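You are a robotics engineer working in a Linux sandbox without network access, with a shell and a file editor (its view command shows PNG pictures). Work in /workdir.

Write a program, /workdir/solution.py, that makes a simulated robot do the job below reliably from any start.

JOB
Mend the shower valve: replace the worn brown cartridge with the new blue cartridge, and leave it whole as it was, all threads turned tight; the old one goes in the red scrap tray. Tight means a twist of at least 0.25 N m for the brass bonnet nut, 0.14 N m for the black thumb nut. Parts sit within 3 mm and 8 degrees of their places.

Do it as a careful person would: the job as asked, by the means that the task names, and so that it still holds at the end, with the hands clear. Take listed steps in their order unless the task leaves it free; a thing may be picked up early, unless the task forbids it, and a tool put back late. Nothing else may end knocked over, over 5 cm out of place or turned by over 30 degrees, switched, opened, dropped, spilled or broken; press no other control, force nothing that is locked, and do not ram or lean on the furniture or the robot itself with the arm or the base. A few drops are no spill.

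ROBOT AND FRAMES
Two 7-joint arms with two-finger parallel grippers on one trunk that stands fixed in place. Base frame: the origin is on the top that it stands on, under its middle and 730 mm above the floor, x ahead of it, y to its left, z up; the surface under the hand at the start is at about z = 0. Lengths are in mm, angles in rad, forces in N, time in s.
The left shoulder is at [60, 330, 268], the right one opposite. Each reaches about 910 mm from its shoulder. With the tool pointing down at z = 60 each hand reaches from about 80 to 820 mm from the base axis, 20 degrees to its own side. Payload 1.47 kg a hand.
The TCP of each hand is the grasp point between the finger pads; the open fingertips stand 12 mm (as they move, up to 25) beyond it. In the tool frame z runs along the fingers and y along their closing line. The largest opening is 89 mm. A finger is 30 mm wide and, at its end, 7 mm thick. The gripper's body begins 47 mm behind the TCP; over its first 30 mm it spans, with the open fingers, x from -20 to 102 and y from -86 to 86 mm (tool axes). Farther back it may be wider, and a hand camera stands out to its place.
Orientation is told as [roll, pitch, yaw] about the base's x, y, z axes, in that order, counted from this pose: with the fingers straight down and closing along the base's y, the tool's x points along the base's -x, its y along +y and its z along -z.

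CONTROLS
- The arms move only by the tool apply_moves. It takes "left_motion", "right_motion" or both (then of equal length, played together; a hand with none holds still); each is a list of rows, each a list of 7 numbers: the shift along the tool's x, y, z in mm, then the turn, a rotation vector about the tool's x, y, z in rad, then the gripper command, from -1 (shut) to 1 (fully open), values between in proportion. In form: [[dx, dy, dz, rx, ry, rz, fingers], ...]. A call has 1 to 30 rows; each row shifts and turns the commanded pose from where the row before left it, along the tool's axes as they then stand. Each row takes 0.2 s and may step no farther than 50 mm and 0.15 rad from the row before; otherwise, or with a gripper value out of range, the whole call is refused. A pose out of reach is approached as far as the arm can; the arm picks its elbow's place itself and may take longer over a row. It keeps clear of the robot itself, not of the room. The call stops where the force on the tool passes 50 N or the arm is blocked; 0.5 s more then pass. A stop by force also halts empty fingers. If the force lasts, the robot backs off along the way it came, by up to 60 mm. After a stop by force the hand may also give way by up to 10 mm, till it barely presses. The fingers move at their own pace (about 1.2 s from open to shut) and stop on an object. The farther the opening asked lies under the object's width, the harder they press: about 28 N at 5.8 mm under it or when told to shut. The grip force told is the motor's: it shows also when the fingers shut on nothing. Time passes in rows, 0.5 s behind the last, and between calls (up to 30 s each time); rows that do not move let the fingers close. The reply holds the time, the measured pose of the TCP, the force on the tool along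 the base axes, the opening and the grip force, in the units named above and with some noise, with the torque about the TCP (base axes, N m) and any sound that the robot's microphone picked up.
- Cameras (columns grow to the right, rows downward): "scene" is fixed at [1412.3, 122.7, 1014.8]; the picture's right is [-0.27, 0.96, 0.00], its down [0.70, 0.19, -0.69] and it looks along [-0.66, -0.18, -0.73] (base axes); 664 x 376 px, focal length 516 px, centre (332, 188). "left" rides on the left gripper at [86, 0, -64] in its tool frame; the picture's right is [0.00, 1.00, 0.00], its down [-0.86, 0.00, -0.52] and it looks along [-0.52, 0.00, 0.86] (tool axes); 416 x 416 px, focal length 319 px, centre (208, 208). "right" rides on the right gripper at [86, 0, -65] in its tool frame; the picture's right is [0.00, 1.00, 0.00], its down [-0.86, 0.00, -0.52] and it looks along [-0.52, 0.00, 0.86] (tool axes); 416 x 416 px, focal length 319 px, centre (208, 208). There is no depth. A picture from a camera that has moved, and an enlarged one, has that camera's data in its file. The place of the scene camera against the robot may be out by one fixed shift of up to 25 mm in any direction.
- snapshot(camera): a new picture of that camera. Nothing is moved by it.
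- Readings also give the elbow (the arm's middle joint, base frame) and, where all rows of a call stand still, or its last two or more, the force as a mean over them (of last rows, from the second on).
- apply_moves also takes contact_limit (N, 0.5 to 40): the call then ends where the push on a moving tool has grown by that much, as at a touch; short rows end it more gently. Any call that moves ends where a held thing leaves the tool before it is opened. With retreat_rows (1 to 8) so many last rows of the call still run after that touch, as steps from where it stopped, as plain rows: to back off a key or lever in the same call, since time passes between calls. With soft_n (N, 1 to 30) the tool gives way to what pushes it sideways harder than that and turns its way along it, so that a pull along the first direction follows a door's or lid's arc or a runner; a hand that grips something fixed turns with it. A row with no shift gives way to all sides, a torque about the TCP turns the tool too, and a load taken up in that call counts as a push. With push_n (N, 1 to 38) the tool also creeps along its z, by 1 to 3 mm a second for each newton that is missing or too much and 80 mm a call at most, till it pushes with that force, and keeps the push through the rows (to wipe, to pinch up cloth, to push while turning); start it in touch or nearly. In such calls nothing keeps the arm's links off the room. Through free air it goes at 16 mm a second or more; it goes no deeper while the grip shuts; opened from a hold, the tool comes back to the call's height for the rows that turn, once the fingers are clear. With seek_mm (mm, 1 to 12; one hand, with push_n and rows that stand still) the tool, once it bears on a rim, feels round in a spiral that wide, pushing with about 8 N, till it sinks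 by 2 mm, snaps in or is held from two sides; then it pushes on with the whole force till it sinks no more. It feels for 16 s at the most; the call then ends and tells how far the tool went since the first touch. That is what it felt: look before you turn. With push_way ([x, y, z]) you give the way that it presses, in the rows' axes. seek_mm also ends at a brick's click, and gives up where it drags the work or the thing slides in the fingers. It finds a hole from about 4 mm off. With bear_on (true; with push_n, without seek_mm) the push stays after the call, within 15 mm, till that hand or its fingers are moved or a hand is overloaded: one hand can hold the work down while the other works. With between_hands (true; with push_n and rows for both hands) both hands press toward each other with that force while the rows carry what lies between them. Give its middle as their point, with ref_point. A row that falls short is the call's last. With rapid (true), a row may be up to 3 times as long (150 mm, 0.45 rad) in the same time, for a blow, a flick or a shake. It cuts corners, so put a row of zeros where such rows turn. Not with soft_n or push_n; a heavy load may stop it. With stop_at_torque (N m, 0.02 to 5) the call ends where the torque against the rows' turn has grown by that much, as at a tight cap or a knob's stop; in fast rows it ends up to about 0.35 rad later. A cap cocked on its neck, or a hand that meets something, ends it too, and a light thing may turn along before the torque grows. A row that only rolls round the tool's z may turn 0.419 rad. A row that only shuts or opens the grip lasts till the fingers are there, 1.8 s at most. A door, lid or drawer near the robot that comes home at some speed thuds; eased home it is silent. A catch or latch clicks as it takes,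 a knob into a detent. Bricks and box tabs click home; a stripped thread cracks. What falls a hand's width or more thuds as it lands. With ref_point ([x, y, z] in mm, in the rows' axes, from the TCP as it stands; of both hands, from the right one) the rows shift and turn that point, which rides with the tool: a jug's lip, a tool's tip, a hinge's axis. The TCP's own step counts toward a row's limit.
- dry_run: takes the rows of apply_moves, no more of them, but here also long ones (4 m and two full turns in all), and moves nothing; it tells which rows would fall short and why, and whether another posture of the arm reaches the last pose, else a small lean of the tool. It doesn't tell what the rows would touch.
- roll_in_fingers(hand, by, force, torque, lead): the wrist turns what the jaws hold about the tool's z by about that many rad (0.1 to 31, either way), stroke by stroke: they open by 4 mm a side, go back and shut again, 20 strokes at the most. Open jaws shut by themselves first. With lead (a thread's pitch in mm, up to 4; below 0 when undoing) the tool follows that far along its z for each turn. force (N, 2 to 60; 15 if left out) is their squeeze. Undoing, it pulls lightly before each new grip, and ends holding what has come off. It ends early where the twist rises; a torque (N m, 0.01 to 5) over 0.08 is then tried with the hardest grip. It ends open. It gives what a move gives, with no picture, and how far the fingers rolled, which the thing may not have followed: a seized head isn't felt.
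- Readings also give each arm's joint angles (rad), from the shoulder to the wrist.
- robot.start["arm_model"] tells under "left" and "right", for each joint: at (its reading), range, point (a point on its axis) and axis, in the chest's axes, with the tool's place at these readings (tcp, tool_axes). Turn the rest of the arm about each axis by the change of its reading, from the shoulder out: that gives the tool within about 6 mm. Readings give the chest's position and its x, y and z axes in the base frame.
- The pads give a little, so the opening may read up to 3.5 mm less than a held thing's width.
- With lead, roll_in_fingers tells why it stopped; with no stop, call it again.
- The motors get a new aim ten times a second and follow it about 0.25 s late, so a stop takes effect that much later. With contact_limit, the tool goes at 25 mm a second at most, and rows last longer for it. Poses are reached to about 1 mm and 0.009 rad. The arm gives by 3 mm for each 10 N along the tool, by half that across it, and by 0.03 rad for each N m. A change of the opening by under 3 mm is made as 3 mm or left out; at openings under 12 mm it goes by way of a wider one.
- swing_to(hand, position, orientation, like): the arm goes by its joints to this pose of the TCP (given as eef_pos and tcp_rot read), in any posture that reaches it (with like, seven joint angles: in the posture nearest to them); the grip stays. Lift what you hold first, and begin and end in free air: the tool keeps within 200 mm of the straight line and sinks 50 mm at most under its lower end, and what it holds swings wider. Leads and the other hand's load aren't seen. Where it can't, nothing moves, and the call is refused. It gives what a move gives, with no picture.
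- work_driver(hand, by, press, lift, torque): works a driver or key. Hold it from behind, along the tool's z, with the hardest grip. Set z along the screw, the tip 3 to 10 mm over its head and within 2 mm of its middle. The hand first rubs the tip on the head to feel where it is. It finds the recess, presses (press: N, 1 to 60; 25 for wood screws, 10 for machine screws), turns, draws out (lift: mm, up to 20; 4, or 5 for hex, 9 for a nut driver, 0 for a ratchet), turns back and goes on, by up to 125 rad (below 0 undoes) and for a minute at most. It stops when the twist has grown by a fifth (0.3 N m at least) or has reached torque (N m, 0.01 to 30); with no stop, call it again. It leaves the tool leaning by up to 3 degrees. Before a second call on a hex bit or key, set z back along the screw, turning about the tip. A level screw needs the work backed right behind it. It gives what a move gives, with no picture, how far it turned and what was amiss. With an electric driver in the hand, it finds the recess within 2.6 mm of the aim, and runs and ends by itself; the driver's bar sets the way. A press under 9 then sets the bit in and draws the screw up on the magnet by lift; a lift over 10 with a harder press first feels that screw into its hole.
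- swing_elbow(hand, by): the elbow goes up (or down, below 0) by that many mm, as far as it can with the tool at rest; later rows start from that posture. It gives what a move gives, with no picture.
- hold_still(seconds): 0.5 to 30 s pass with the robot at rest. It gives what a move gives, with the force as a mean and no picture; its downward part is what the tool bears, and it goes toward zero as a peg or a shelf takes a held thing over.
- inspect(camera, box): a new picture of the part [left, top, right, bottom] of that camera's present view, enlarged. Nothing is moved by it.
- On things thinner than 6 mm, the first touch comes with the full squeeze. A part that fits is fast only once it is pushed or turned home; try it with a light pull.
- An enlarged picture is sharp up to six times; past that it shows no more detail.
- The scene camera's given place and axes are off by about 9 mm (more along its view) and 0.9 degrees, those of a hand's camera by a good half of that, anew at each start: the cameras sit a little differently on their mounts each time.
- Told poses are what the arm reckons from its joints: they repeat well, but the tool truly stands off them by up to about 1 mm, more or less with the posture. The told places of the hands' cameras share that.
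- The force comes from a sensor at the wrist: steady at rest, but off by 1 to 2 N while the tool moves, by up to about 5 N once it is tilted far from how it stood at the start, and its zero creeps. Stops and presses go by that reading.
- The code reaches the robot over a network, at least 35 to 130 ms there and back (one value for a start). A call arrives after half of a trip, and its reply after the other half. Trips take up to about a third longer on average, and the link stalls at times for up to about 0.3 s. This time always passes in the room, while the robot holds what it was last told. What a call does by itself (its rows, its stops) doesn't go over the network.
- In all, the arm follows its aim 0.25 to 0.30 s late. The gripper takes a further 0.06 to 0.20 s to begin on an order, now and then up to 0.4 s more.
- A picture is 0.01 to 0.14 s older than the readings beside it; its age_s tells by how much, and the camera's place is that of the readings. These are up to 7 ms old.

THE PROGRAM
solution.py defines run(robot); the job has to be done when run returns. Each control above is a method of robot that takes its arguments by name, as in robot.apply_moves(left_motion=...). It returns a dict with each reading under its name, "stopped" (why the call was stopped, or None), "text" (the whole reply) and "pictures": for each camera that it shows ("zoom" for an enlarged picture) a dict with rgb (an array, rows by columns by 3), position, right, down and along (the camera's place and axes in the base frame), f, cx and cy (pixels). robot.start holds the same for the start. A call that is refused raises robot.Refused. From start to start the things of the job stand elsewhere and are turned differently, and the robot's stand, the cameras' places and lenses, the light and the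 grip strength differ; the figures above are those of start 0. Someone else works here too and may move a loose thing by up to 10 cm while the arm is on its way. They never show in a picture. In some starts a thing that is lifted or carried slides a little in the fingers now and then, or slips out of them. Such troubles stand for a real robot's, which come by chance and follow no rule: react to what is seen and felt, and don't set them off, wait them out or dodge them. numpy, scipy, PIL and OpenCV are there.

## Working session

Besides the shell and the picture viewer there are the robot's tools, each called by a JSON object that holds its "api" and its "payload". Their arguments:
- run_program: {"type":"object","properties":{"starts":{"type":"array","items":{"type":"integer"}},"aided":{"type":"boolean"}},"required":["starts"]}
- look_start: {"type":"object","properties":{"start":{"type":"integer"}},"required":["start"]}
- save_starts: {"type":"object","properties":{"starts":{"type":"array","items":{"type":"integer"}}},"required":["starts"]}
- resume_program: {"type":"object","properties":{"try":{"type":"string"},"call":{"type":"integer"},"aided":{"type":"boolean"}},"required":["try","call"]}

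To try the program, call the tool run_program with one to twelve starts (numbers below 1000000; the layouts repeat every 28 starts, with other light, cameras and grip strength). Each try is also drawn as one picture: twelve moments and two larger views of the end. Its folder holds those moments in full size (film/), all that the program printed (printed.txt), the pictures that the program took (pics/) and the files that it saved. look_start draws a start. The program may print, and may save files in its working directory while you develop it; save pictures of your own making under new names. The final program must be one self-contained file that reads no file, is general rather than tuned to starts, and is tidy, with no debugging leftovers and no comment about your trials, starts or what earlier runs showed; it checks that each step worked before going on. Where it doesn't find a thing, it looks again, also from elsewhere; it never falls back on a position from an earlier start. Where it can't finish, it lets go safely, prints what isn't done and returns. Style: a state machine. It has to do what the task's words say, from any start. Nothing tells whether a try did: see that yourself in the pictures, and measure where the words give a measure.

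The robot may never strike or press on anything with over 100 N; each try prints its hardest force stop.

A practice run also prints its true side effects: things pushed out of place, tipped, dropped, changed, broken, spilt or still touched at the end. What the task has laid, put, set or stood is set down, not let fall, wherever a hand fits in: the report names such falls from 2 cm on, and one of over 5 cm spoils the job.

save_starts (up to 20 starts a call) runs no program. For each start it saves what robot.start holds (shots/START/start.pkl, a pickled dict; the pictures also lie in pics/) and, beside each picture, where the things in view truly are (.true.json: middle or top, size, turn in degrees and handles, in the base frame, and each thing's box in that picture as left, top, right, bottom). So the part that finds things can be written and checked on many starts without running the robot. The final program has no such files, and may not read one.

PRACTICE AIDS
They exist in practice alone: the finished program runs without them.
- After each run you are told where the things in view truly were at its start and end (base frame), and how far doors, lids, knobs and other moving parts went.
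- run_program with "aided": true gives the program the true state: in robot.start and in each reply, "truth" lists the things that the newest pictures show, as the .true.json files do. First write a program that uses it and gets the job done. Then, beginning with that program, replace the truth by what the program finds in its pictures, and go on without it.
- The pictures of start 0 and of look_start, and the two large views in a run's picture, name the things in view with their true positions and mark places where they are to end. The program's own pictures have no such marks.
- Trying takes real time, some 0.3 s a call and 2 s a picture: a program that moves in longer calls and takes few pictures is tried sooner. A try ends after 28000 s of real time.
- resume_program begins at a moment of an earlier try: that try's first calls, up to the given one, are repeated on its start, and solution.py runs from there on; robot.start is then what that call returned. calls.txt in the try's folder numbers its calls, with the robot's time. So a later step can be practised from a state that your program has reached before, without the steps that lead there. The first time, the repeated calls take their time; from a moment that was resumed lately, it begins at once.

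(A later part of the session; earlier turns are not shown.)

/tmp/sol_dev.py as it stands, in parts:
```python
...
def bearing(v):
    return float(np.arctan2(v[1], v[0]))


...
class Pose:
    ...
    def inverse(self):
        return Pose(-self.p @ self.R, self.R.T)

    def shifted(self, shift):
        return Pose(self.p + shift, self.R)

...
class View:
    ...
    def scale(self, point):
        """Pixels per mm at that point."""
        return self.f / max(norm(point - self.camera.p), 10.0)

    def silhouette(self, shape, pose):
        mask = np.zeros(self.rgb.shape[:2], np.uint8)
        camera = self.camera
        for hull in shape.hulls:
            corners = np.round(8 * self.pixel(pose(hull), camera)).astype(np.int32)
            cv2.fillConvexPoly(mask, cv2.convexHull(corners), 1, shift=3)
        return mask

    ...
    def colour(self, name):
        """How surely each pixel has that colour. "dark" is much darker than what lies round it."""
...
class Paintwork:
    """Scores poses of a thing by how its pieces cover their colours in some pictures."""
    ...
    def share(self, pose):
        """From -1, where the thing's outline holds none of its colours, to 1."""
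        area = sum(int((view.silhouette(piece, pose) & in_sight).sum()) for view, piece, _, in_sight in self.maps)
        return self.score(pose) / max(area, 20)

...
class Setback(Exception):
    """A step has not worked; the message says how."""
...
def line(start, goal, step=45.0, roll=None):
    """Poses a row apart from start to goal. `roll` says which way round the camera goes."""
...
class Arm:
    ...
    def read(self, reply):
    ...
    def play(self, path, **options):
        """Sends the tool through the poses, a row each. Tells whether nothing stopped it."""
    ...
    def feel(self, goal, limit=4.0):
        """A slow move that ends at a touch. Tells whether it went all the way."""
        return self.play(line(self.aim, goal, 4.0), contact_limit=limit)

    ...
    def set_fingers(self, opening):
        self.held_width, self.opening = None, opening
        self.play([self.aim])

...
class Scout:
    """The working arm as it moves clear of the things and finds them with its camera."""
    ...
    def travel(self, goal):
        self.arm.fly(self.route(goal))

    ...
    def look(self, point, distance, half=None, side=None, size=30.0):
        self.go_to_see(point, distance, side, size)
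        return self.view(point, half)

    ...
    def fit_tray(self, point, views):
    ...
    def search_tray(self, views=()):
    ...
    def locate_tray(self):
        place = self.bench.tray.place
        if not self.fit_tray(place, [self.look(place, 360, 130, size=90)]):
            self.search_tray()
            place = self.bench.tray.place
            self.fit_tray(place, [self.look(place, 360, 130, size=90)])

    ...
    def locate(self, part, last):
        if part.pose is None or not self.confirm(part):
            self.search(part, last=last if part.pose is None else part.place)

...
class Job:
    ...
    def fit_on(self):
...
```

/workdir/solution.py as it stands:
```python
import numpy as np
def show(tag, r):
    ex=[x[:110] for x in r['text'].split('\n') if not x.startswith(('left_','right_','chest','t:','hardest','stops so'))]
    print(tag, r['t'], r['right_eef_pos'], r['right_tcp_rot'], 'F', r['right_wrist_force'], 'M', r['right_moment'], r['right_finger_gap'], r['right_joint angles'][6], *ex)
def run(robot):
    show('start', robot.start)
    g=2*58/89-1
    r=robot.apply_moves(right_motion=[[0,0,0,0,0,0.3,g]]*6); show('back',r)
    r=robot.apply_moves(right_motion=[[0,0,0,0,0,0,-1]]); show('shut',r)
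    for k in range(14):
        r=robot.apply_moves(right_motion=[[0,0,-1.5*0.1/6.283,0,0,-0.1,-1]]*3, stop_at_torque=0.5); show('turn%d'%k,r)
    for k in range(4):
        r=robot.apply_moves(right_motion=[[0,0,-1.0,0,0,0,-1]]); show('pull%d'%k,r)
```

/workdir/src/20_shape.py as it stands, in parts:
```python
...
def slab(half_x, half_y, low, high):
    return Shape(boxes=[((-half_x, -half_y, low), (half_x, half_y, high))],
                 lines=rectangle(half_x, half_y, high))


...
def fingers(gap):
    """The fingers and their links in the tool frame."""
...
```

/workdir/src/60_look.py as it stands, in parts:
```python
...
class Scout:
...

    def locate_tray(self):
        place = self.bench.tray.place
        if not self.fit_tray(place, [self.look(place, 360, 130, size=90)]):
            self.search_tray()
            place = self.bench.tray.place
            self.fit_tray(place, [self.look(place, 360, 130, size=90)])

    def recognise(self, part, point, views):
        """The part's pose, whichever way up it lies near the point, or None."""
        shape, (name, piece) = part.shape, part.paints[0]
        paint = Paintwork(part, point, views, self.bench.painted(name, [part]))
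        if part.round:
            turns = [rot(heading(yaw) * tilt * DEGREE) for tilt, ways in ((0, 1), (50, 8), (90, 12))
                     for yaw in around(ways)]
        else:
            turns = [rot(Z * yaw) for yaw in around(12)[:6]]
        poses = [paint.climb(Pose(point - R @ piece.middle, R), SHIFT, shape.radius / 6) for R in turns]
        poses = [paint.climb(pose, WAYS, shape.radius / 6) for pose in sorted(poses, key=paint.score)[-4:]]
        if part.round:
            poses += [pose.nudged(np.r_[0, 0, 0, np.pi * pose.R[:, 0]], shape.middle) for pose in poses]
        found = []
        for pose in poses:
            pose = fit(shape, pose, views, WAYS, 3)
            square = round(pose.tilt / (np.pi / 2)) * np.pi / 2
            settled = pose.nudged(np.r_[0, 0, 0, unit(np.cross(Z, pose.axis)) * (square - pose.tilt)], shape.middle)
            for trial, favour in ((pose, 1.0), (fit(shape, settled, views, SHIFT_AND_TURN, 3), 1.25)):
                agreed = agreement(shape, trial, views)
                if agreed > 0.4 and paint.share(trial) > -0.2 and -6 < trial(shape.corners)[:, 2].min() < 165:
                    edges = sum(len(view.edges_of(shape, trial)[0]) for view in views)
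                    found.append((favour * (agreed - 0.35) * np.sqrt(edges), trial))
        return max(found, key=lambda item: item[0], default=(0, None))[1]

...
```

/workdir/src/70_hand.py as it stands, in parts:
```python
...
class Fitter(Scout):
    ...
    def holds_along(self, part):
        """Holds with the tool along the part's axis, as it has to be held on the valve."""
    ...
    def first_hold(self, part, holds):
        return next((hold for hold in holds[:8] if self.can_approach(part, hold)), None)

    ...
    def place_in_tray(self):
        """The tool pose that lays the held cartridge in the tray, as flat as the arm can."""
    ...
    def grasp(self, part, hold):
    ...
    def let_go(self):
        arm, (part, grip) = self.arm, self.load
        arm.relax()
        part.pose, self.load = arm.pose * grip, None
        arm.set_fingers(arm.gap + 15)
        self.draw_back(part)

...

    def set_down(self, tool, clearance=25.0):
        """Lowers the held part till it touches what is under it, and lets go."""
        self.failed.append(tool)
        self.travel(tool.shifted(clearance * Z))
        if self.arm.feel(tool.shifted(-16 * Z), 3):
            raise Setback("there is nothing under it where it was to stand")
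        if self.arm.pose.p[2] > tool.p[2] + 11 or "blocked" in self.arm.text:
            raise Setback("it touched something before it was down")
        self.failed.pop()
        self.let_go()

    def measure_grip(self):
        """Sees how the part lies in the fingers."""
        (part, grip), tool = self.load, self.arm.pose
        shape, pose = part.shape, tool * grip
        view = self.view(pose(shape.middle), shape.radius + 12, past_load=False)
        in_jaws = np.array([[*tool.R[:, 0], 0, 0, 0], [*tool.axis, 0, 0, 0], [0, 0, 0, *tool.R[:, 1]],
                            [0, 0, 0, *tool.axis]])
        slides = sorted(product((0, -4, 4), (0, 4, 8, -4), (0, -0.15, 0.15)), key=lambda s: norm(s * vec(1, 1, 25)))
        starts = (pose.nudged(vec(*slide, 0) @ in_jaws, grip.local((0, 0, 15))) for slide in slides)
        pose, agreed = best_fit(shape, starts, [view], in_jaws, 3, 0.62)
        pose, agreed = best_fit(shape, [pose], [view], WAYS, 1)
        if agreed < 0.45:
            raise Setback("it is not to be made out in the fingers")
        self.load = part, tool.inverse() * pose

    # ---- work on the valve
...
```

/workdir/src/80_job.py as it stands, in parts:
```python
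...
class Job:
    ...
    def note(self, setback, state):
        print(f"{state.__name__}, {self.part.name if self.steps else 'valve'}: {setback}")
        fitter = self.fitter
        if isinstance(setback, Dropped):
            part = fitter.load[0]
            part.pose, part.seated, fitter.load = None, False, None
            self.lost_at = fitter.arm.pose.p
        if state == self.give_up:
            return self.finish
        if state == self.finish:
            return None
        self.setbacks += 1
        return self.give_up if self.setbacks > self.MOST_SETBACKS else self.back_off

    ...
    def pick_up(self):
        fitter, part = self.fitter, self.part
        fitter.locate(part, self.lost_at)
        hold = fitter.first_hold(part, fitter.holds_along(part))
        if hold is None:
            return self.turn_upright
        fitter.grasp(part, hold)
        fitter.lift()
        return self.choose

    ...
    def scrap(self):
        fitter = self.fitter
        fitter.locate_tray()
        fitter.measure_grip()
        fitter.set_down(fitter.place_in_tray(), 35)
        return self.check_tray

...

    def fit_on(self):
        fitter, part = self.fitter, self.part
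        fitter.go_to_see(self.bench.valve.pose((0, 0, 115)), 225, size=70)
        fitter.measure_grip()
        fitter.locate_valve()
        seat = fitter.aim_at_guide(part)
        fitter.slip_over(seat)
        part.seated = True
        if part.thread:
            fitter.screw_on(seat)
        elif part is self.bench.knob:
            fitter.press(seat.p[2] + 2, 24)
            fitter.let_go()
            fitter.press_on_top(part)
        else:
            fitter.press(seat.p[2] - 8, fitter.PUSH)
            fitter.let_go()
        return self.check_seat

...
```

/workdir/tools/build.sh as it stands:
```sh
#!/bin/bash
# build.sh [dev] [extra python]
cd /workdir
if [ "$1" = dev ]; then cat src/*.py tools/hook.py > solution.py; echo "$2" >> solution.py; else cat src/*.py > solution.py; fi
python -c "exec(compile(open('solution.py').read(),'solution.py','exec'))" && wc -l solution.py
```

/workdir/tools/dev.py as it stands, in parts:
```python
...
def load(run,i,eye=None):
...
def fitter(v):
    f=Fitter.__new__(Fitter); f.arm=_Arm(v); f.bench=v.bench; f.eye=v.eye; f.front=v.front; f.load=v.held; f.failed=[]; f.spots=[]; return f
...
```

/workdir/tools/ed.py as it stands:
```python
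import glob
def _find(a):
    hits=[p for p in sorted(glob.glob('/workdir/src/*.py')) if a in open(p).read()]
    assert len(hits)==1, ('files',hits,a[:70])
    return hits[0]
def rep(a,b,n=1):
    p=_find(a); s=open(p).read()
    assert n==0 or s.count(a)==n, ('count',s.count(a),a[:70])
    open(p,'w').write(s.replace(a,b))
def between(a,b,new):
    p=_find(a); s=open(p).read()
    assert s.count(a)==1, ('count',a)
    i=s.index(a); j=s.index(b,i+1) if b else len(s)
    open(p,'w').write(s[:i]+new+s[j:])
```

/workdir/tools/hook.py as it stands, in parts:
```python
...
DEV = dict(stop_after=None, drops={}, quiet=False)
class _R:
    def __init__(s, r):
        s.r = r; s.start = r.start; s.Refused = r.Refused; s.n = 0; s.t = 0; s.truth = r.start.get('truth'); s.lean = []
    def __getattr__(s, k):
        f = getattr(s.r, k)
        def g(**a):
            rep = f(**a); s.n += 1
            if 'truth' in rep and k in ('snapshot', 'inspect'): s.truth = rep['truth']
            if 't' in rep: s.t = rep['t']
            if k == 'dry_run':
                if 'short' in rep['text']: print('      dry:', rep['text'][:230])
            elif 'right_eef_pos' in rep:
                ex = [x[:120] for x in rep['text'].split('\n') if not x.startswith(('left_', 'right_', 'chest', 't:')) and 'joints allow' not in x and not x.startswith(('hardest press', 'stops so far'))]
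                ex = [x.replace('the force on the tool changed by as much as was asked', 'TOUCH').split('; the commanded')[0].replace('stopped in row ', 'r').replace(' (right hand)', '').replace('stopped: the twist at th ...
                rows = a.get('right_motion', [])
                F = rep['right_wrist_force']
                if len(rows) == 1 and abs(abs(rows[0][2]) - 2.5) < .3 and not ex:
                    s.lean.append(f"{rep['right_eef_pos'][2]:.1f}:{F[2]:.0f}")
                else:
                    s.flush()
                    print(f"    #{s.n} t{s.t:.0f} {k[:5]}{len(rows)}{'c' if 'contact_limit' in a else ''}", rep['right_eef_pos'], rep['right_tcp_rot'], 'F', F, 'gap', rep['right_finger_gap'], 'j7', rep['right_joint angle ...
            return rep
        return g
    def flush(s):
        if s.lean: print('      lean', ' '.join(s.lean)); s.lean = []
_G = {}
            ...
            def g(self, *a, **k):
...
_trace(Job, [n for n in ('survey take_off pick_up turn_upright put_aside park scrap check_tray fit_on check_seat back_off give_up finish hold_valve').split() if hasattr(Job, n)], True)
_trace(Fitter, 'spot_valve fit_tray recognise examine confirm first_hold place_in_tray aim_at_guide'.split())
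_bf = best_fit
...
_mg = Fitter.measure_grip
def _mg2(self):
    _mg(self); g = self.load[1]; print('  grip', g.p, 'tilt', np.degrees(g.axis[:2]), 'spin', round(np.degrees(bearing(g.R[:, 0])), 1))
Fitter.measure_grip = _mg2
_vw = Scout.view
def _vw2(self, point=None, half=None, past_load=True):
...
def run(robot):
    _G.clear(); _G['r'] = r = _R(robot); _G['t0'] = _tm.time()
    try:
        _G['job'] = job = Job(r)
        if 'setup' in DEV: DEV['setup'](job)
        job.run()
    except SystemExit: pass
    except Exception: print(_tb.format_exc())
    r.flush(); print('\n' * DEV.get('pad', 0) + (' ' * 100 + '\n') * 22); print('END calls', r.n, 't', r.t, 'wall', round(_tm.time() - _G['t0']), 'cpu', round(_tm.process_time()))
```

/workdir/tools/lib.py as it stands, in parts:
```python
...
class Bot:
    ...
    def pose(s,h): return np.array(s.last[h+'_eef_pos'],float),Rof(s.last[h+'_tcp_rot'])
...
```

```bash
cd /workdir; python - <<'E'
exec(open('/workdir/tools/ed.py').read())
between('    def locate_tray(self):','    def recognise','''    def locate_tray(self):
        """Finds the tray anew. Gives the picture that shows it."""
        tray = self.bench.tray
        for _ in range(2):
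            view = self.look(tray.place, 360, 130, size=90)
            if self.fit_tray(tray.place, [view]):
                return view
            self.search_tray()
        raise Setback("the tray is not to be made out")

    def tray_is_under_hand(self):
        tray = self.bench.tray
        return Paintwork(tray, tray.place, [self.view()]).share(tray.pose) > 0.35

    def tray_is_filled(self):
        """Whether something of the cartridge's size hides the red inside of the tray."""
        view, tray = self.locate_tray(), self.bench.tray
        inside = (view.silhouette(slab(58, 43, 29, 30), tray.pose) > 0) & ~view.behind_hand
        return (view.colour("red")[inside] < 0.5).sum() / view.scale(tray.place) ** 2 > 700

''')
between('    def set_down(self, tool, clearance=25.0):','    def measure_grip','''    def touch_down(self, tool, clearance=25.0):
        """Lowers the held part till it touches what is under it."""
        self.failed.append(tool)
        self.travel(tool.shifted(clearance * Z))
        if self.arm.feel(tool.shifted(-16 * Z), 3):
            raise Setback("there is nothing under it where it was to stand")
        if self.arm.pose.p[2] > tool.p[2] + 11 or "blocked" in self.arm.text:
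            raise Setback("it touched something before it was down")
        self.failed.pop()

    def set_down(self, tool):
        self.touch_down(tool)
        self.let_go()

''')
between('''        fitter.set_down(fitter.place_in_tray(), 35)''','    def fit_on(self):','''        fitter.touch_down(fitter.place_in_tray(), 35)
        if not fitter.tray_is_under_hand():
            raise Setback("the tray is no longer there")
        fitter.let_go()
        return self.check_tray

    def check_tray(self):
        self.part.pose, self.lost_at = None, self.bench.tray.place
        if not self.fitter.tray_is_filled():
            raise Setback("it is not in the tray")
        return self.next_step

''')
rep('''        fitter.locate(part, self.lost_at)
''','''        if part is self.bench.old and part.pose is None and fitter.tray_is_filled():
            return self.next_step
        fitter.locate(part, self.lost_at)
''')
import pickle
tab={tuple(round(x) for x in pickle.load(open(f'/workdir/shots/{n}/start.pkl','rb'))['right_eef_pos']):n for n in range(28)}
print(len(tab))
h=open('/workdir/tools/hook.py').read()
h=h.replace("class _R:", f"_STARTS = {tab!r}\nclass _R:",1)
h=h.replace("""            rep = f(**a); s.n += 1
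""","""            job = _G.get('job'); cut = False
            if k == 'apply_moves' and job and job.steps and job.fitter.load and job.fitter.arm.held_width and 'right_motion' in a:
                key = 12 - len(job.steps)
                if key in s.plan:
                    rows = a['right_motion']
                    if s.plan[key] < len(rows):
                        n = s.plan.pop(key); gg = 2 * (job.fitter.arm.gap + 12) / 89 - 1
                        a['right_motion'] = rows[:n] + [r[:6] + [min(gg, 1)] for r in rows[n:n + 2]]; cut = True
                    else: s.plan[key] -= len(rows)
            rep = f(**a); s.n += 1
            if cut:
                rep = dict(f(right_motion=[[0] * 6 + [-1]])); s.n += 1; rep['stopped'] = 'left'; rep['text'] += '\\nINJECTED: the held thing left the tool'
""",1)
h=h.replace("s.lean = []\n    def __getattr__","s.lean = []\n        s.no = _STARTS.get(tuple(round(x) for x in r.start['right_eef_pos'])); s.plan = dict(DEV['drops'].get(s.no, {})); print('start', s.no, s.plan)\n    def __getattr__",1)
h=h.replace("""        job.run()
""","""        job.run()
        if 'after' in DEV and not job.steps: DEV['after'](job)
""",1)
h=h.replace("'spot_valve fit_tray","'tray_is_under_hand tray_is_filled stroke_and_pull spot_valve fit_tray")
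h=h.replace("_vw = Scout.view","""_sh = Paintwork.share
def _sh2(self, pose):
    r = _sh(self, pose)
    if self.shape is TRAY: print(f'    tray share {r:.2f}')
    return r
Paintwork.share = _sh2
def _torque(job):
    f = job.fitter; arm = f.arm
    for part in job.bench.nuts:
        hold = f.first_hold(part, f.holds_along(part)); f.grasp(part, hold); f.load = None; out = []
        for k in range(22):
            rep = job.robot.r.apply_moves(right_motion=[[0, 0, 0, 0, 0, -0.02, -1]]); out.append(rep['right_moment'][2])
        print('BREAKAWAY', out); arm.read(rep); arm.aim = arm.pose; arm.set_fingers(40); arm.play(line(arm.aim, arm.aim.shifted(60 * Z)))
_vw = Scout.view""")
open('/workdir/tools/hook.py','w').write(h)
E
for s in 3 4 5 16 18 19 23 26; do echo -n "$s: "; sed -n '/== check_seat/,/^== [pf]/p' runs/023_start$s/printed.txt | grep "fit (" | sed -E 's/.*P\[ *[-0-9.]+ +[-0-9.]+ +([-0-9.]+) *\].* ([0-9.]+)\)/\1:\2/' | grep -v "^0\.:" | tr '\n' ' '; echo; done
```

```text
28
3: 61.1:0.54 88.11:0.59 117.88:0.73 121.52:0.76 120.44:0.75 139.05:0.75 
4: 60.38:0.68 88.12:0.70 117.81:0.84 121.18:0.82 121.36:0.84 139.66:0.79 
5: 60.88:0.65 88.23:0.61 117.98:0.83 120.88:0.80 121.68:0.80 139.16:0.67 
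16: 60.39:0.73 88.02:0.70 117.91:0.85 121.02:0.81 121.61:0.84 139.28:0.83 
18: 61.24:0.64 88.16:0.68 117.83:0.80 120.91:0.84 121.49:0.78 139.28:0.79 
19: 60.19:0.72 87.98:0.69 117.71:0.84 121.42:0.83 121.07:0.83 139.1:0.70 
23: 60.72:0.61 88.16:0.66 117.8:0.85 121.15:0.84 121.66:0.80 139.33:0.76 
26: 60.5:0.70 88.16:0.68 117.79:0.86 120.96:0.80 121.57:0.83 139.09:0.80 
```

```bash
cd /workdir; for f in $(grep -l "left the tool" runs/*/printed.txt); do echo "--- $f"; grep -B4 "left the tool" $f | grep -v "^ *v[0-9]" | cut -c1-170; done 2>/dev/null | head -70; grep -h "  grip" runs/023_*/printed.txt | awk '{print}' | sed 's/  */ /g' | sort | awk 'NR%1==0' | cut -c1-70 | paste - - | head -60
```

```text
--- runs/014_start5/printed.txt
go t 491.0 [665.7, -226.9, 199.0] [0.009, 0.002, 2.361] F [-0.8, -0.4, 0.0] M [0.04, -0.11, 0.0] gap 39.4 0.0 j7 1.028 []
go t 494.0 [593.0, 82.5, 200.7] [-0.003, 0.004, 2.36] F [-0.6, -0.3, 0.3] M [0.02, -0.1, 0.0] gap 39.4 0.0 j7 1.527 []
go t 496.9 [591.1, 85.2, 88.6] [-0.002, 0.004, 2.351] F [-0.2, -0.3, 0.6] M [0.04, -0.03, 0.0] gap 39.4 0.1 j7 1.574 []
grip t 498.5 [591.2, 85.3, 88.9] [0.0, 0.0, 2.351] F [-0.4, 0.2, 0.3] M [-0.03, -0.09, 0.0] gap 9.9 28.3 j7 1.573 []
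go t 500.7 [592.1, 83.8, 200.3] [0.004, -0.006, 2.361] F [-0.2, 0.0, 0.2] M [-0.01, -0.03, 0.0] gap 0.0 22.0 j7 1.529 ['stopped in row 8 (right hand): the held thing left
--- runs/021_start5/printed.txt
    #247 t900 apply5c [381.7, -391.5, 41.6] [0.005, -0.002, 2.281] F [0.0, -0.2, 1.4] gap 55.1 j7 0.703
    #248 t902 apply1 [381.8, -391.4, 41.9] [0.003, 0.0, 2.283] F [-0.3, -0.2, 1.5] gap 40.1 j7 0.703
    #249 t903 apply3c [382.0, -391.5, 54.7] [0.003, 0.0, 2.283] F [-0.1, -0.4, -0.6] gap 40.1 j7 0.717
== fit_on [cover plate] call 249 t903 wall1775
    #250 t904 apply12 [384.9, -382.2, 103.9] [0.0, 0.005, 2.283] F [0.1, -0.4, 1.3] gap 18.7 j7 0.771 stopped in row 4 (right hand): the held thing left the tool; the com
--- runs/023_start18/printed.txt
    #59 t272 roll_0 [480.9, -149.1, 163.7] [0.002, -0.001, -0.084] F [-0.1, 0.2, 0.0] gap 23.2 j7 -2.642 fingers rolled: -12.566 strokes: 5 stopped: it has come off its t
    #60 t273 apply3c [480.9, -148.8, 176.5] [0.002, -0.003, -0.084] F [-0.1, 0.3, 0.1] gap 19.2 j7 -2.646
== park [black thumb nut] call 60 t273 wall554
== put_aside [black thumb nut] call 60 t273 wall554
    #61 t274 apply30 [481.0, -148.7, 178.7] [0.002, -0.003, -0.084] F [-0.2, 0.2, 0.1] gap 0.0 j7 -2.648 r1: the held thing left the tool
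 grip [ 0.02 -0.25 78.18] tilt [-0.29 0.16] spin -79.1	 grip [ 0.02 0.32 29.57] tilt [ 0.14 -0.42] spin -89.7
 grip [ 0.03 -0.08 77.65] tilt [-0.41 0.17] spin -91.0	 grip [ 0.05 -0.02 34.05] tilt [-0.06 -0.12] spin -17.4
 grip [ 0.06 -0.1 77.65] tilt [0.19 0.13] spin -98.8	 grip [ 0.06 -0.32 78.2 ] tilt [-0.32 0.23] spin -79.4
 grip [ 0.07 -0.17 77.6 ] tilt [0.24 0.21] spin -97.6	 grip [ 0.07 0.02 29.86] tilt [-0.12 -0.11] spin -90.0
 grip [ 0.09 0.01 30.6 ] tilt [-0.16 -0.4 ] spin -9.5	 grip [ 0.14 -0.29 77.25] tilt [-0.54 0.19] spin -21.4
 grip [ 0.16 -0.09 29.1 ] tilt [-1.02 0.48] spin -109.5	 grip [ 0.16 0.06 31.24] tilt [-0.14 -0.36] spin -1.4
 grip [ 0.17 -0.02 77.37] tilt [-0.37 0.09] spin -90.3	 grip [ 0.19 0.04 34.9 ] tilt [-0.09 0.09] spin -7.0
 grip [ 0.23 0.02 28.62] tilt [-1.13 -0.07] spin -79.9	 grip [ 0.3 -0.17 76.69] tilt [-0.05 -0.09] spin -98.1
 grip [ 0.3 0.02 31.17] tilt [0.04 0.19] spin 8.8	 grip [ 0.3 0.05 78.58] tilt [-0.53 -0.11] spin -89.1
 grip [ 0.33 0.05 29.85] tilt [-0.04 0.16] spin -90.1	 grip [ 0.34 0.04 78.04] tilt [-0.45 -0.15] spin -79.2
 grip [ 0.35 -0. 31.41] tilt [-0.06 0.03] spin 4.3	 grip [ 0.35 0.12 31.23] tilt [ 0.05 -0.36] spin 7.9
 grip [ 0.36 -0.12 78.45] tilt [-0.19 0.09] spin -94.9	 grip [ 0.38 -0.1 78.38] tilt [-0.18 0.07] spin -95.0
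 grip [ 0.38 -0.15 76.55] tilt [-0.04 -0.14] spin -98.3	 grip [ 0.38 0.08 78.06] tilt [-0.5 -0.17] spin -78.2
 grip [ 0.4 -0.09 29.71] tilt [-0.96 0.18] spin -77.6	 grip [ 0.43 0.03 30.01] tilt [-0.91 -0.06] spin -64.5
 grip [ 0.45 0.01 78.19] tilt [-0.06 0.03] spin -90.2	 grip [ 0.46 -0.01 30. ] tilt [-0.64 -0.09] spin -43.4
 grip [ 0.46 0.03 78.26] tilt [-0.11 0.01] spin -90.1	 grip [ 0.47 -0.44 74.64] tilt [-0.04 0.19] spin -97.2
 grip [ 0.49 -0.45 74.61] tilt [-0.06 0.15] spin -97.2	 grip [ 0.5 0.05 76.98] tilt [-0.47 -0.25] spin -111.2
 grip [ 0.51 0.27 34.07] tilt [ 0.05 -0.2 ] spin 0.8	 grip [ 0.53 -0.08 77.43] tilt [-0.16 0.12] spin -90.0
 grip [ 0.55 -0.13 77.32] tilt [-0.07 0.18] spin -90.1	 grip [ 0.73 0.17 29.52] tilt [-0.77 -0.01] spin -99.1
 grip [ 1.34 -0.27 76.53] tilt [-0.21 0.01] spin -116.6	 grip [ 1.41 -0.25 76.33] tilt [-0.1 0. ] spin -116.5
 grip [ 1.97 0.48 27.8 ] tilt [-1.55 -0.92] spin -21.3	 grip [ 2.73 0.14 82.59] tilt [ 1.64 -0.23] spin -134.4
 grip [-0.01 -0.25 75.54] tilt [ 0.09 -0.04] spin -88.5	 grip [-0.02 -0.07 34.45] tilt [0.18 0.16] spin -0.8
 grip [-0.04 -0.09 30.53] tilt [-0.31 -0.03] spin 27.2	 grip [-0.04 -0.25 29.33] tilt [-1.51 0.01] spin 4.6
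 grip [-0.06 -0.27 75.64] tilt [0.07 0. ] spin -88.3	 grip [-0.08 -0.1 78.9 ] tilt [-0.11 0.01] spin -79.2
 grip [-0.1 -0.06 31.06] tilt [-0.07 0.16] spin 0.3	 grip [-0.11 -0.12 78.95] tilt [-0.13 0.05] spin -78.9
 grip [-0.11 0.02 30.23] tilt [-0.23 0.16] spin -90.0	 grip [-0.12 -0.16 77.29] tilt [-0.24 0.08] spin -69.4
 grip [-0.13 -0.1 77.4 ] tilt [-0.24 0.02] spin -94.5	 grip [-0.14 -0.08 30.9 ] tilt [0.13 0.13] spin 18.8
 grip [-0.16 0.21 30.42] tilt [-0.05 -0.05] spin 3.5	 grip [-0.2 -0. 29.33] tilt [ 0.17 -0.05] spin -90.2
 grip [-0.2 -0.06 34.98] tilt [-0.11 0.11] spin -1.1	 grip [-0.2 -0.23 76.14] tilt [-0.49 0.18] spin -79.2
 grip [-0.2 0.22 77.58] tilt [-0.29 -0.02] spin -86.6	 grip [-0.21 -0.06 30.22] tilt [-0.18 -0.24] spin 9.0
 grip [-0.22 -0.18 76.14] tilt [-0.48 0.13] spin -78.5	 grip [-0.23 -0.06 78.29] tilt [-0.02 0.1 ] spin -97.4
 grip [-0.23 0.05 34.92] tilt [ 0.02 -0.01] spin 0.7	 grip [-0.24 -0.02 78.26] tilt [0. 0.07] spin -97.3
 grip [-0.29 0.09 31.34] tilt [-0.09 -0.33] spin 2.8	 grip [-0.34 -0.04 77.37] tilt [-0.38 -0.02] spin -91.1
 grip [-0.35 -0.19 32.91] tilt [0.23 0.43] spin -14.6	 grip [-0.37 -0.19 78.43] tilt [-0.1 0.25] spin -42.2
 grip [-0.42 -0.12 31.95] tilt [0.14 0.34] spin 17.7	 grip [-0.44 0.01 31.91] tilt [-0.12 -0.19] spin -0.7
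 grip [-0.49 0.12 77.79] tilt [-0.18 -0.18] spin -96.4	 grip [-0.5 0.1 77.79] tilt [-0.21 -0.14] spin -96.7
 grip [-0.5 0.2 79.12] tilt [-0.75 -0.16] spin -37.3	 grip [-0.52 -0.07 29.59] tilt [-0.37 0.27] spin -89.9
 grip [-0.52 0. 31.35] tilt [0.27 0.18] spin 10.6	 grip [-0.58 0.24 34.12] tilt [-0.32 -1.38] spin 24.2
 grip [-0.59 -0.03 79.2 ] tilt [-0.11 0.01] spin -98.1	 grip [-0.6 -0.06 79.29] tilt [-0.16 0.01] spin -98.0
 grip [-0.6 -0.14 34.6 ] tilt [0.05 0.19] spin -32.0	 grip [-0.63 -0.14 90.69] tilt [-0.29 -0.14] spin -128.0
 grip [-0.65 -0.11 78.07] tilt [-0.19 0.16] spin -97.3	 grip [-0.66 0.15 78.18] tilt [-0.06 -0.17] spin -36.3
 grip [-0.67 0.08 34.43] tilt [-0.23 -0.04] spin -89.9	 grip [-0.68 -0.06 78.09] tilt [-0.2 0.1] spin -97.0
 grip [-0.7 0.1 79.02] tilt [-0.23 -0.16] spin -96.8	 grip [-0.71 0.06 79.01] tilt [-0.22 -0.08] spin -97.2
 grip [-0.72 -0.02 35.09] tilt [-0.12 0.05] spin -87.7	 grip [-0.75 0.18 31.15] tilt [0.15 0.15] spin 4.6
 grip [-0.95 -0.17 80.05] tilt [-0.31 0.15] spin -19.6	 grip [-0.98 0.08 78.22] tilt [-0.8 0.12] spin -74.4
 grip [-1.19 -0.17 79.49] tilt [-0.58 0.11] spin -33.7	 grip [-1.37 -0.07 78.16] tilt [0.13 0.03] spin -95.0
 grip [-1.4 -0.15 77.23] tilt [-0.01 0.09] spin -78.9	 grip [-1.41 -0.08 78.15] tilt [0.18 0.05] spin -95.2
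 grip [-1.41 -0.16 77.24] tilt [-0.03 0.05] spin -79.4	 grip [-1.7 -0.04 77.78] tilt [0.01 0.02] spin -87.2
```

```bash
cd /workdir; python - <<'E'
exec(open('/workdir/tools/ed.py').read())
rep('''        """Sees how the part lies in the fingers."""''','''        """Sees how the part lies in the fingers. Tells whether it could be made out."""''')
rep('(0, 4, 8, -4), (0, -0.15, 0.15))','(0, 4, 8, 12, 16, -4), (0, -0.15, 0.15))')
rep('''        if agreed < 0.45:
            raise Setback("it is not to be made out in the fingers")
        self.load = part, tool.inverse() * pose
''','''        if agreed > 0.45:
            self.load = part, tool.inverse() * pose
        return agreed > 0.45

    def check_grip(self):
        if not self.measure_grip():
            raise Setback("it is not to be made out in the fingers")
''')
rep('''        fitter.measure_grip()
''','''        fitter.check_grip()
''',2)
rep('''        fitter = self.fitter
        (part, grip), width = fitter.load, round(fitter.arm.gap)
''','''        fitter = self.fitter
        if self.setbacks:
            fitter.measure_grip()
        (part, grip), width = fitter.load, round(fitter.arm.gap)
''')
rep('> 2.2:','> 2.6:')
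h=open('/workdir/tools/hook.py').read()
h=h.replace("    _mg(self); g =","    r = _mg(self); g =").replace("""round(np.degrees(bearing(g.R[:, 0])), 1))
""","""round(np.degrees(bearing(g.R[:, 0])), 1), r); return r
""")
open('/workdir/tools/hook.py','w').write(h)
E
tools/build.sh dev "DEV['tmax']=2300; DEV['after']=_torque
DEV['drops']={1:{0:12,6:6,9:5},2:{1:6,7:8,11:5},7:{2:12,8:6,10:14},9:{3:12,6:12,11:12},10:{4:8,9:10},11:{5:30,7:4,8:12},12:{0:18,3:20,10:5},13:{4:14,5:20,11:8},14:{1:9,6:4,7:14},15:{2:4,5:36,8:9}}"
```

```text
1914 solution.py
```

{"api": "run_program", "payload": {"starts": [6,17,1,2,7,9,10,11,12,13,14,15], "aided": true}}

```text
start 6: the program ran to its end; ended at 1232 s after 610 calls; force stops 0; side effects: none; picture: runs/025_start6/film.png
truly, at the start (base frame, mm): new blue cartridge middle [650.0, 97.0, 60.0], turned 46.0 degrees; white shower knob middle [594.0, -106.0, 155.0], turned 45.0 degrees; nickel cover plate middle [594.0, -106.0, 127.0], turned 45.0 degrees; black thumb nut middle [552.0, -148.0, 128.0], turned 45.0 degrees; black thumb nut middle [636.0, -64.0, 128.0], turned 45.0 degrees; red scrap tray top [884.0, 28.0, 16.0], turned 45.0 degrees; leaflet middle [400.0, 93.0, 133.0], turned 47.0 degrees; shower valve middle [594.0, -106.0, 74.0], turned 45.0 degrees
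truly, at the end (base frame, mm): new blue cartridge middle [650.0, 97.0, 60.0], turned 46.0 degrees; white shower knob middle [665.0, -226.0, 29.0], turned 34.0 degrees; brass bonnet nut middle [721.0, -142.0, 25.0], turned -37.0 degrees; nickel cover plate middle [411.0, -226.0, 21.0], turned 45.0 degrees; black thumb nut middle [508.0, -269.0, 19.0], turned -67.0 degrees; black thumb nut middle [595.0, -297.0, 19.0], turned -51.0 degrees; worn brown cartridge middle [879.0, 10.0, 30.0], turned 101.0 degrees; red scrap tray top [884.0, 28.0, 16.0], turned 45.0 degrees; shower valve middle [594.0, -106.0, 74.0], turned 45.0 degrees; red scrap tray middle [884.0, 28.0, 27.0], turned 45.0 degrees; shower valve board middle [629.0, -141.0, 12.0], turned 45.0 degrees; leaflet middle [400.0, 93.0, 133.0], turned 47.0 degrees; light bulb middle [-14.0, 622.0, 202.0], turned 135.0 degrees
ss bonnet nut
Not done: fit on, cover plate
Not done: fit on, black thumb nut
Not done: fit on, black thumb nut
Not done: fit on, knob
    #610 t1232 apply3 [696.6, 11.8, 330.3] [-0.522, 0.063, 2.34] F [0.5, -1.1, 0.8] gap 88.7 j7 1.229
                                                                                                    
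                                                                                                    
                                                                                                    
                                                                                                    
                                                                                                    
                                                                                                    
                                                                                                    
                                                                                                    
                                                                                                    
                                                                                                    
                                                                                                    
                                                                                                    
                                                                                                    
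                                                                                                    
                                                                                                    
                                                                                                    
                                                                                                    
                                                                                                    
                                                                                                    
                                                                                                    
                                                                                                    
                                                                                                    

END calls 610 t 1232.3 wall 2352 cpu 47

start 17: the program ran to its end; ended at 930 s after 391 calls; force stops 0; side effects: none; picture: runs/025_start17/film.png
truly, at the start (base frame, mm): new blue cartridge middle [571.0, 33.0, 60.0], turned -11.0 degrees; white shower knob middle [594.0, -106.0, 155.0], turned 45.0 degrees; nickel cover plate middle [594.0, -106.0, 127.0], turned 45.0 degrees; black thumb nut middle [552.0, -148.0, 128.0], turned 45.0 degrees; black thumb nut middle [636.0, -64.0, 128.0], turned 45.0 degrees; red scrap tray top [884.0, 28.0, 16.0], turned 45.0 degrees; leaflet middle [388.0, 94.0, 133.0], turned 43.0 degrees; shower valve middle [594.0, -106.0, 74.0], turned 45.0 degrees; shower valve board middle [629.0, -141.0, 12.0], turned 45.0 degrees
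truly, at the end (base frame, mm): new blue cartridge middle [571.0, 33.0, 60.0], turned -10.0 degrees; white shower knob middle [694.0, -197.0, 29.0], turned 45.0 degrees; brass bonnet nut middle [566.0, -325.0, 25.0], turned -39.0 degrees; nickel cover plate middle [411.0, -225.0, 21.0], turned 45.0 degrees; black thumb nut middle [623.0, -269.0, 19.0], turned -43.0 degrees; black thumb nut middle [509.0, -268.0, 19.0], turned -50.0 degrees; worn brown cartridge middle [883.0, 17.0, 30.0], turned 97.0 degrees; red scrap tray top [884.0, 28.0, 16.0], turned 45.0 degrees; shower valve middle [594.0, -106.0, 74.0], turned 45.0 degrees; red scrap tray middle [884.0, 28.0, 27.0], turned 45.0 degrees; shower valve board middle [629.0, -141.0, 12.0], turned 45.0 degrees; leaflet middle [388.0, 94.0, 133.0], turned 43.0 degrees; light bulb middle [-14.0, 622.0, 202.0], turned 135.0 degrees
ss bonnet nut
Not done: fit on, cover plate
Not done: fit on, black thumb nut
Not done: fit on, black thumb nut
Not done: fit on, knob
    #391 t930 apply4 [701.5, 29.5, 329.6] [-0.522, 0.056, 2.341] F [1.0, -0.6, -0.6] gap 88.8 j7 1.346
                                                                                                    
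                                                                                                    
                                                                                                    
                                                                                                    
                                                                                                    
                                                                                                    
                                                                                                    
                                                                                                    
                                                                                                    
                                                                                                    
                                                                                                    
                                                                                                    
                                                                                                    
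                                                                                                    
                                                                                                    
                                                                                                    
                                                                                                    
                                                                                                    
                                                                                                    
                                                                                                    
                                                                                                    
                                                                                                    

END calls 391 t 929.7 wall 1953 cpu 21

start 1: the program ran to its end; ended at 807 s after 488 calls; force stops 0; side effects: none; picture: runs/025_start1/film.png
truly, at the start (base frame, mm): new blue cartridge middle [605.0, 111.0, 60.0], turned 90.0 degrees; white shower knob middle [523.0, -106.0, 155.0], turned 45.0 degrees; nickel cover plate middle [523.0, -106.0, 127.0], turned 45.0 degrees; black thumb nut middle [481.0, -148.0, 128.0], turned 45.0 degrees; black thumb nut middle [566.0, -64.0, 128.0], turned 45.0 degrees; red scrap tray top [813.0, 28.0, 16.0], turned 45.0 degrees; leaflet middle [326.0, 86.0, 133.0], turned 44.0 degrees; shower valve middle [523.0, -106.0, 74.0], turned 45.0 degrees; shower valve board middle [559.0, -141.0, 12.0], turned 45.0 degrees
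truly, at the end (base frame, mm): new blue cartridge middle [605.0, 111.0, 60.0], turned 91.0 degrees; white shower knob middle [622.0, -196.0, 29.0], turned 19.0 degrees; brass bonnet nut middle [523.0, -106.0, 101.0], turned 45.0 degrees; nickel cover plate middle [523.0, -106.0, 127.0], turned 45.0 degrees; black thumb nut middle [481.0, -149.0, 128.0], turned 45.0 degrees; black thumb nut middle [566.0, -64.0, 128.0], turned 45.0 degrees; worn brown cartridge middle [523.0, -106.0, 107.0], turned 45.0 degrees; red scrap tray top [813.0, 28.0, 16.0], turned 45.0 degrees; shower valve board middle [559.0, -141.0, 12.0], turned 45.0 degrees; shower valve middle [523.0, -106.0, 74.0], turned 45.0 degrees; red scrap tray middle [813.0, 28.0, 27.0], turned 45.0 degrees; leaflet middle [327.0, 85.0, 133.0], turned 44.0 degrees
t on, knob
    #488 t807 apply7 [621.1, -223.6, 171.2] [-0.223, 0.014, 2.876] F [-0.5, -0.5, -0.4] gap 66.3 j7 3.061 right hand out of reach, approached as far as the arm can: row 1 (row 1: joint 6, 7 at its end (1 is at the shoulder); s
                                                                                                    
                                                                                                    
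                                                                                                    
                                                                                                    
                                                                                                    
                                                                                                    
                                                                                                    
                                                                                                    
                                                                                                    
                                                                                                    
                                                                                                    
                                                                                                    
                                                                                                    
                                                                                                    
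                                                                                                    
                                                                                                    
                                                                                                    
                                                                                                    
                                                                                                    
                                                                                                    
                                                                                                    
                                                                                                    

END calls 488 t 807.0 wall 1309 cpu 24

start 2: the program ran to its end; ended at 1544 s after 1070 calls; force stops 0; side effects: none; picture: runs/025_start2/film.png
truly, at the start (base frame, mm): new blue cartridge middle [462.0, -19.0, 60.0], turned -159.0 degrees; white shower knob middle [523.0, -106.0, 155.0], turned 45.0 degrees; nickel cover plate middle [523.0, -106.0, 127.0], turned 45.0 degrees; black thumb nut middle [481.0, -148.0, 128.0], turned 45.0 degrees; black thumb nut middle [566.0, -64.0, 128.0], turned 45.0 degrees; red scrap tray top [708.0, 125.0, 16.0], turned 133.0 degrees; shower valve middle [523.0, -106.0, 74.0], turned 45.0 degrees; leaflet middle [342.0, 78.0, 133.0], turned 45.0 degrees; shower valve board middle [559.0, -141.0, 12.0], turned 45.0 degrees
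truly, at the end (base frame, mm): new blue cartridge middle [524.0, -106.0, 107.0], turned -158.0 degrees; white shower knob middle [620.0, -201.0, 29.0], turned 44.0 degrees; brass bonnet nut middle [478.0, -315.0, 25.0], turned -9.0 degrees; nickel cover plate middle [366.0, -257.0, 21.0], turned 46.0 degrees; black thumb nut middle [690.0, -130.0, 19.0], turned 98.0 degrees; black thumb nut middle [549.0, -271.0, 19.0], turned -67.0 degrees; worn brown cartridge middle [696.0, 124.0, 30.0], turned -168.0 degrees; red scrap tray top [708.0, 125.0, 16.0], turned 133.0 degrees; shower valve middle [524.0, -106.0, 74.0], turned 45.0 degrees; shower valve board middle [559.0, -141.0, 12.0], turned 45.0 degrees
 bonnet nut
Not done: fit on, cover plate
Not done: fit on, black thumb nut
Not done: fit on, black thumb nut
Not done: fit on, knob
    #1070 t1544 apply11 [477.3, -314.6, 329.6] [-0.007, 0.0, 2.356] F [0.0, 0.9, 0.1] gap 62.1 j7 0.82
                                                                                                    
                                                                                                    
                                                                                                    
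                                                                                                    
                                                                                                    
                                                                                                    
                                                                                                    
                                                                                                    
                                                                                                    
                                                                                                    
                                                                                                    
                                                                                                    
                                                                                                    
                                                                                                    
                                                                                                    
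                                                                                                    
                                                                                                    
                                                                                                    
                                                                                                    
                                                                                                    
                                                                                                    
                                                                                                    

END calls 1070 t 1543.9 wall 3825 cpu 25

start 7: the program ran to its end; ended at 190 s after 123 calls; force stops 0; side effects: none; picture: runs/025_start7/film.png
truly, at the start (base frame, mm): new blue cartridge middle [593.0, 118.0, 60.0], turned 57.0 degrees; white shower knob middle [523.0, -106.0, 155.0], turned 45.0 degrees; nickel cover plate middle [523.0, -106.0, 127.0], turned 45.0 degrees; black thumb nut middle [481.0, -148.0, 128.0], turned 45.0 degrees; black thumb nut middle [566.0, -64.0, 128.0], turned 45.0 degrees; red scrap tray top [813.0, 28.0, 16.0], turned 45.0 degrees; leaflet middle [340.0, 77.0, 133.0], turned 45.0 degrees; shower valve middle [523.0, -106.0, 74.0], turned 45.0 degrees; shower valve board middle [559.0, -141.0, 12.0], turned 45.0 degrees
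truly, at the end (base frame, mm): new blue cartridge middle [593.0, 118.0, 60.0], turned 57.0 degrees; white shower knob middle [562.0, -193.0, 35.0], turned 141.0 degrees; nickel cover plate middle [523.0, -106.0, 127.0], turned 45.0 degrees; black thumb nut middle [481.0, -148.0, 128.0], turned 45.0 degrees; black thumb nut middle [566.0, -64.0, 128.0], turned 45.0 degrees; worn brown cartridge middle [523.0, -106.0, 107.0], turned 45.0 degrees; red scrap tray top [813.0, 28.0, 16.0], turned 45.0 degrees; shower valve middle [523.0, -106.0, 74.0], turned 45.0 degrees; shower valve board middle [559.0, -141.0, 12.0], turned 45.0 degrees; leaflet middle [340.0, 77.0, 133.0], turned 45.0 degrees
rass bonnet nut
Not done: fit on, cover plate
Not done: fit on, black thumb nut
Not done: fit on, black thumb nut
Not done: fit on, knob
    #123 t190 apply8 [579.7, -200.5, 329.3] [0.003, 0.005, 2.358] F [0.1, 0.2, 0.2] gap 88.9 j7 0.581
                                                                                                    
                                                                                                    
                                                                                                    
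                                                                                                    
                                                                                                    
                                                                                                    
                                                                                                    
                                                                                                    
                                                                                                    
                                                                                                    
                                                                                                    
                                                                                                    
                                                                                                    
                                                                                                    
                                                                                                    
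                                                                                                    
                                                                                                    
                                                                                                    
                                                                                                    
                                                                                                    
                                                                                                    
                                                                                                    

END calls 123 t 190.1 wall 306 cpu 18

start 9: the program ran to its end; ended at 965 s after 415 calls; force stops 0; side effects: none; picture: runs/025_start9/film.png
truly, at the start (base frame, mm): new blue cartridge middle [650.0, 70.0, 60.0], turned -47.0 degrees; white shower knob middle [594.0, -106.0, 155.0], turned 45.0 degrees; brass bonnet nut middle [594.0, -106.0, 101.0], turned 45.0 degrees; nickel cover plate middle [594.0, -106.0, 127.0], turned 45.0 degrees; black thumb nut middle [552.0, -148.0, 128.0], turned 45.0 degrees; black thumb nut middle [636.0, -64.0, 128.0], turned 45.0 degrees; red scrap tray top [884.0, 28.0, 16.0], turned 45.0 degrees; leaflet middle [383.0, 108.0, 133.0], turned 41.0 degrees; shower valve middle [594.0, -106.0, 74.0], turned 45.0 degrees
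truly, at the end (base frame, mm): new blue cartridge middle [650.0, 70.0, 60.0], turned -47.0 degrees; white shower knob middle [693.0, -199.0, 29.0], turned 45.0 degrees; brass bonnet nut middle [564.0, -326.0, 25.0], turned -65.0 degrees; nickel cover plate middle [409.0, -226.0, 21.0], turned 45.0 degrees; black thumb nut middle [622.0, -269.0, 19.0], turned -45.0 degrees; black thumb nut middle [509.0, -269.0, 19.0], turned -51.0 degrees; worn brown cartridge middle [872.0, 18.0, 30.0], turned 108.0 degrees; red scrap tray top [884.0, 28.0, 16.0], turned 45.0 degrees; shower valve middle [594.0, -106.0, 74.0], turned 45.0 degrees; red scrap tray middle [884.0, 28.0, 27.0], turned 45.0 degrees; shower valve board middle [629.0, -141.0, 12.0], turned 45.0 degrees; radio tuning knob middle [56.0, 760.0, 206.0], turned to 0.0 degrees (shut 0.0, open 270.0); light bulb middle [-14.0, 622.0, 202.0], turned 135.0 degrees; leaflet middle [383.0, 108.0, 133.0], turned 41.0 degrees
truly, parts that move: radio tuning knob turns from 0 (shut) to 270 (open) degrees: 0 at the start, 0 to 0 on the way, 0 at the end
ass bonnet nut
Not done: fit on, cover plate
Not done: fit on, black thumb nut
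Not done: fit on, black thumb nut
Not done: fit on, knob
    #415 t964 apply3 [696.9, 19.7, 328.8] [-0.511, 0.058, 2.339] F [0.1, 0.1, -0.4] gap 88.7 j7 1.328
                                                                                                    
                                                                                                    
                                                                                                    
                                                                                                    
                                                                                                    
                                                                                                    
                                                                                                    
                                                                                                    
                                                                                                    
                                                                                                    
                                                                                                    
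                                                                                                    
                                                                                                    
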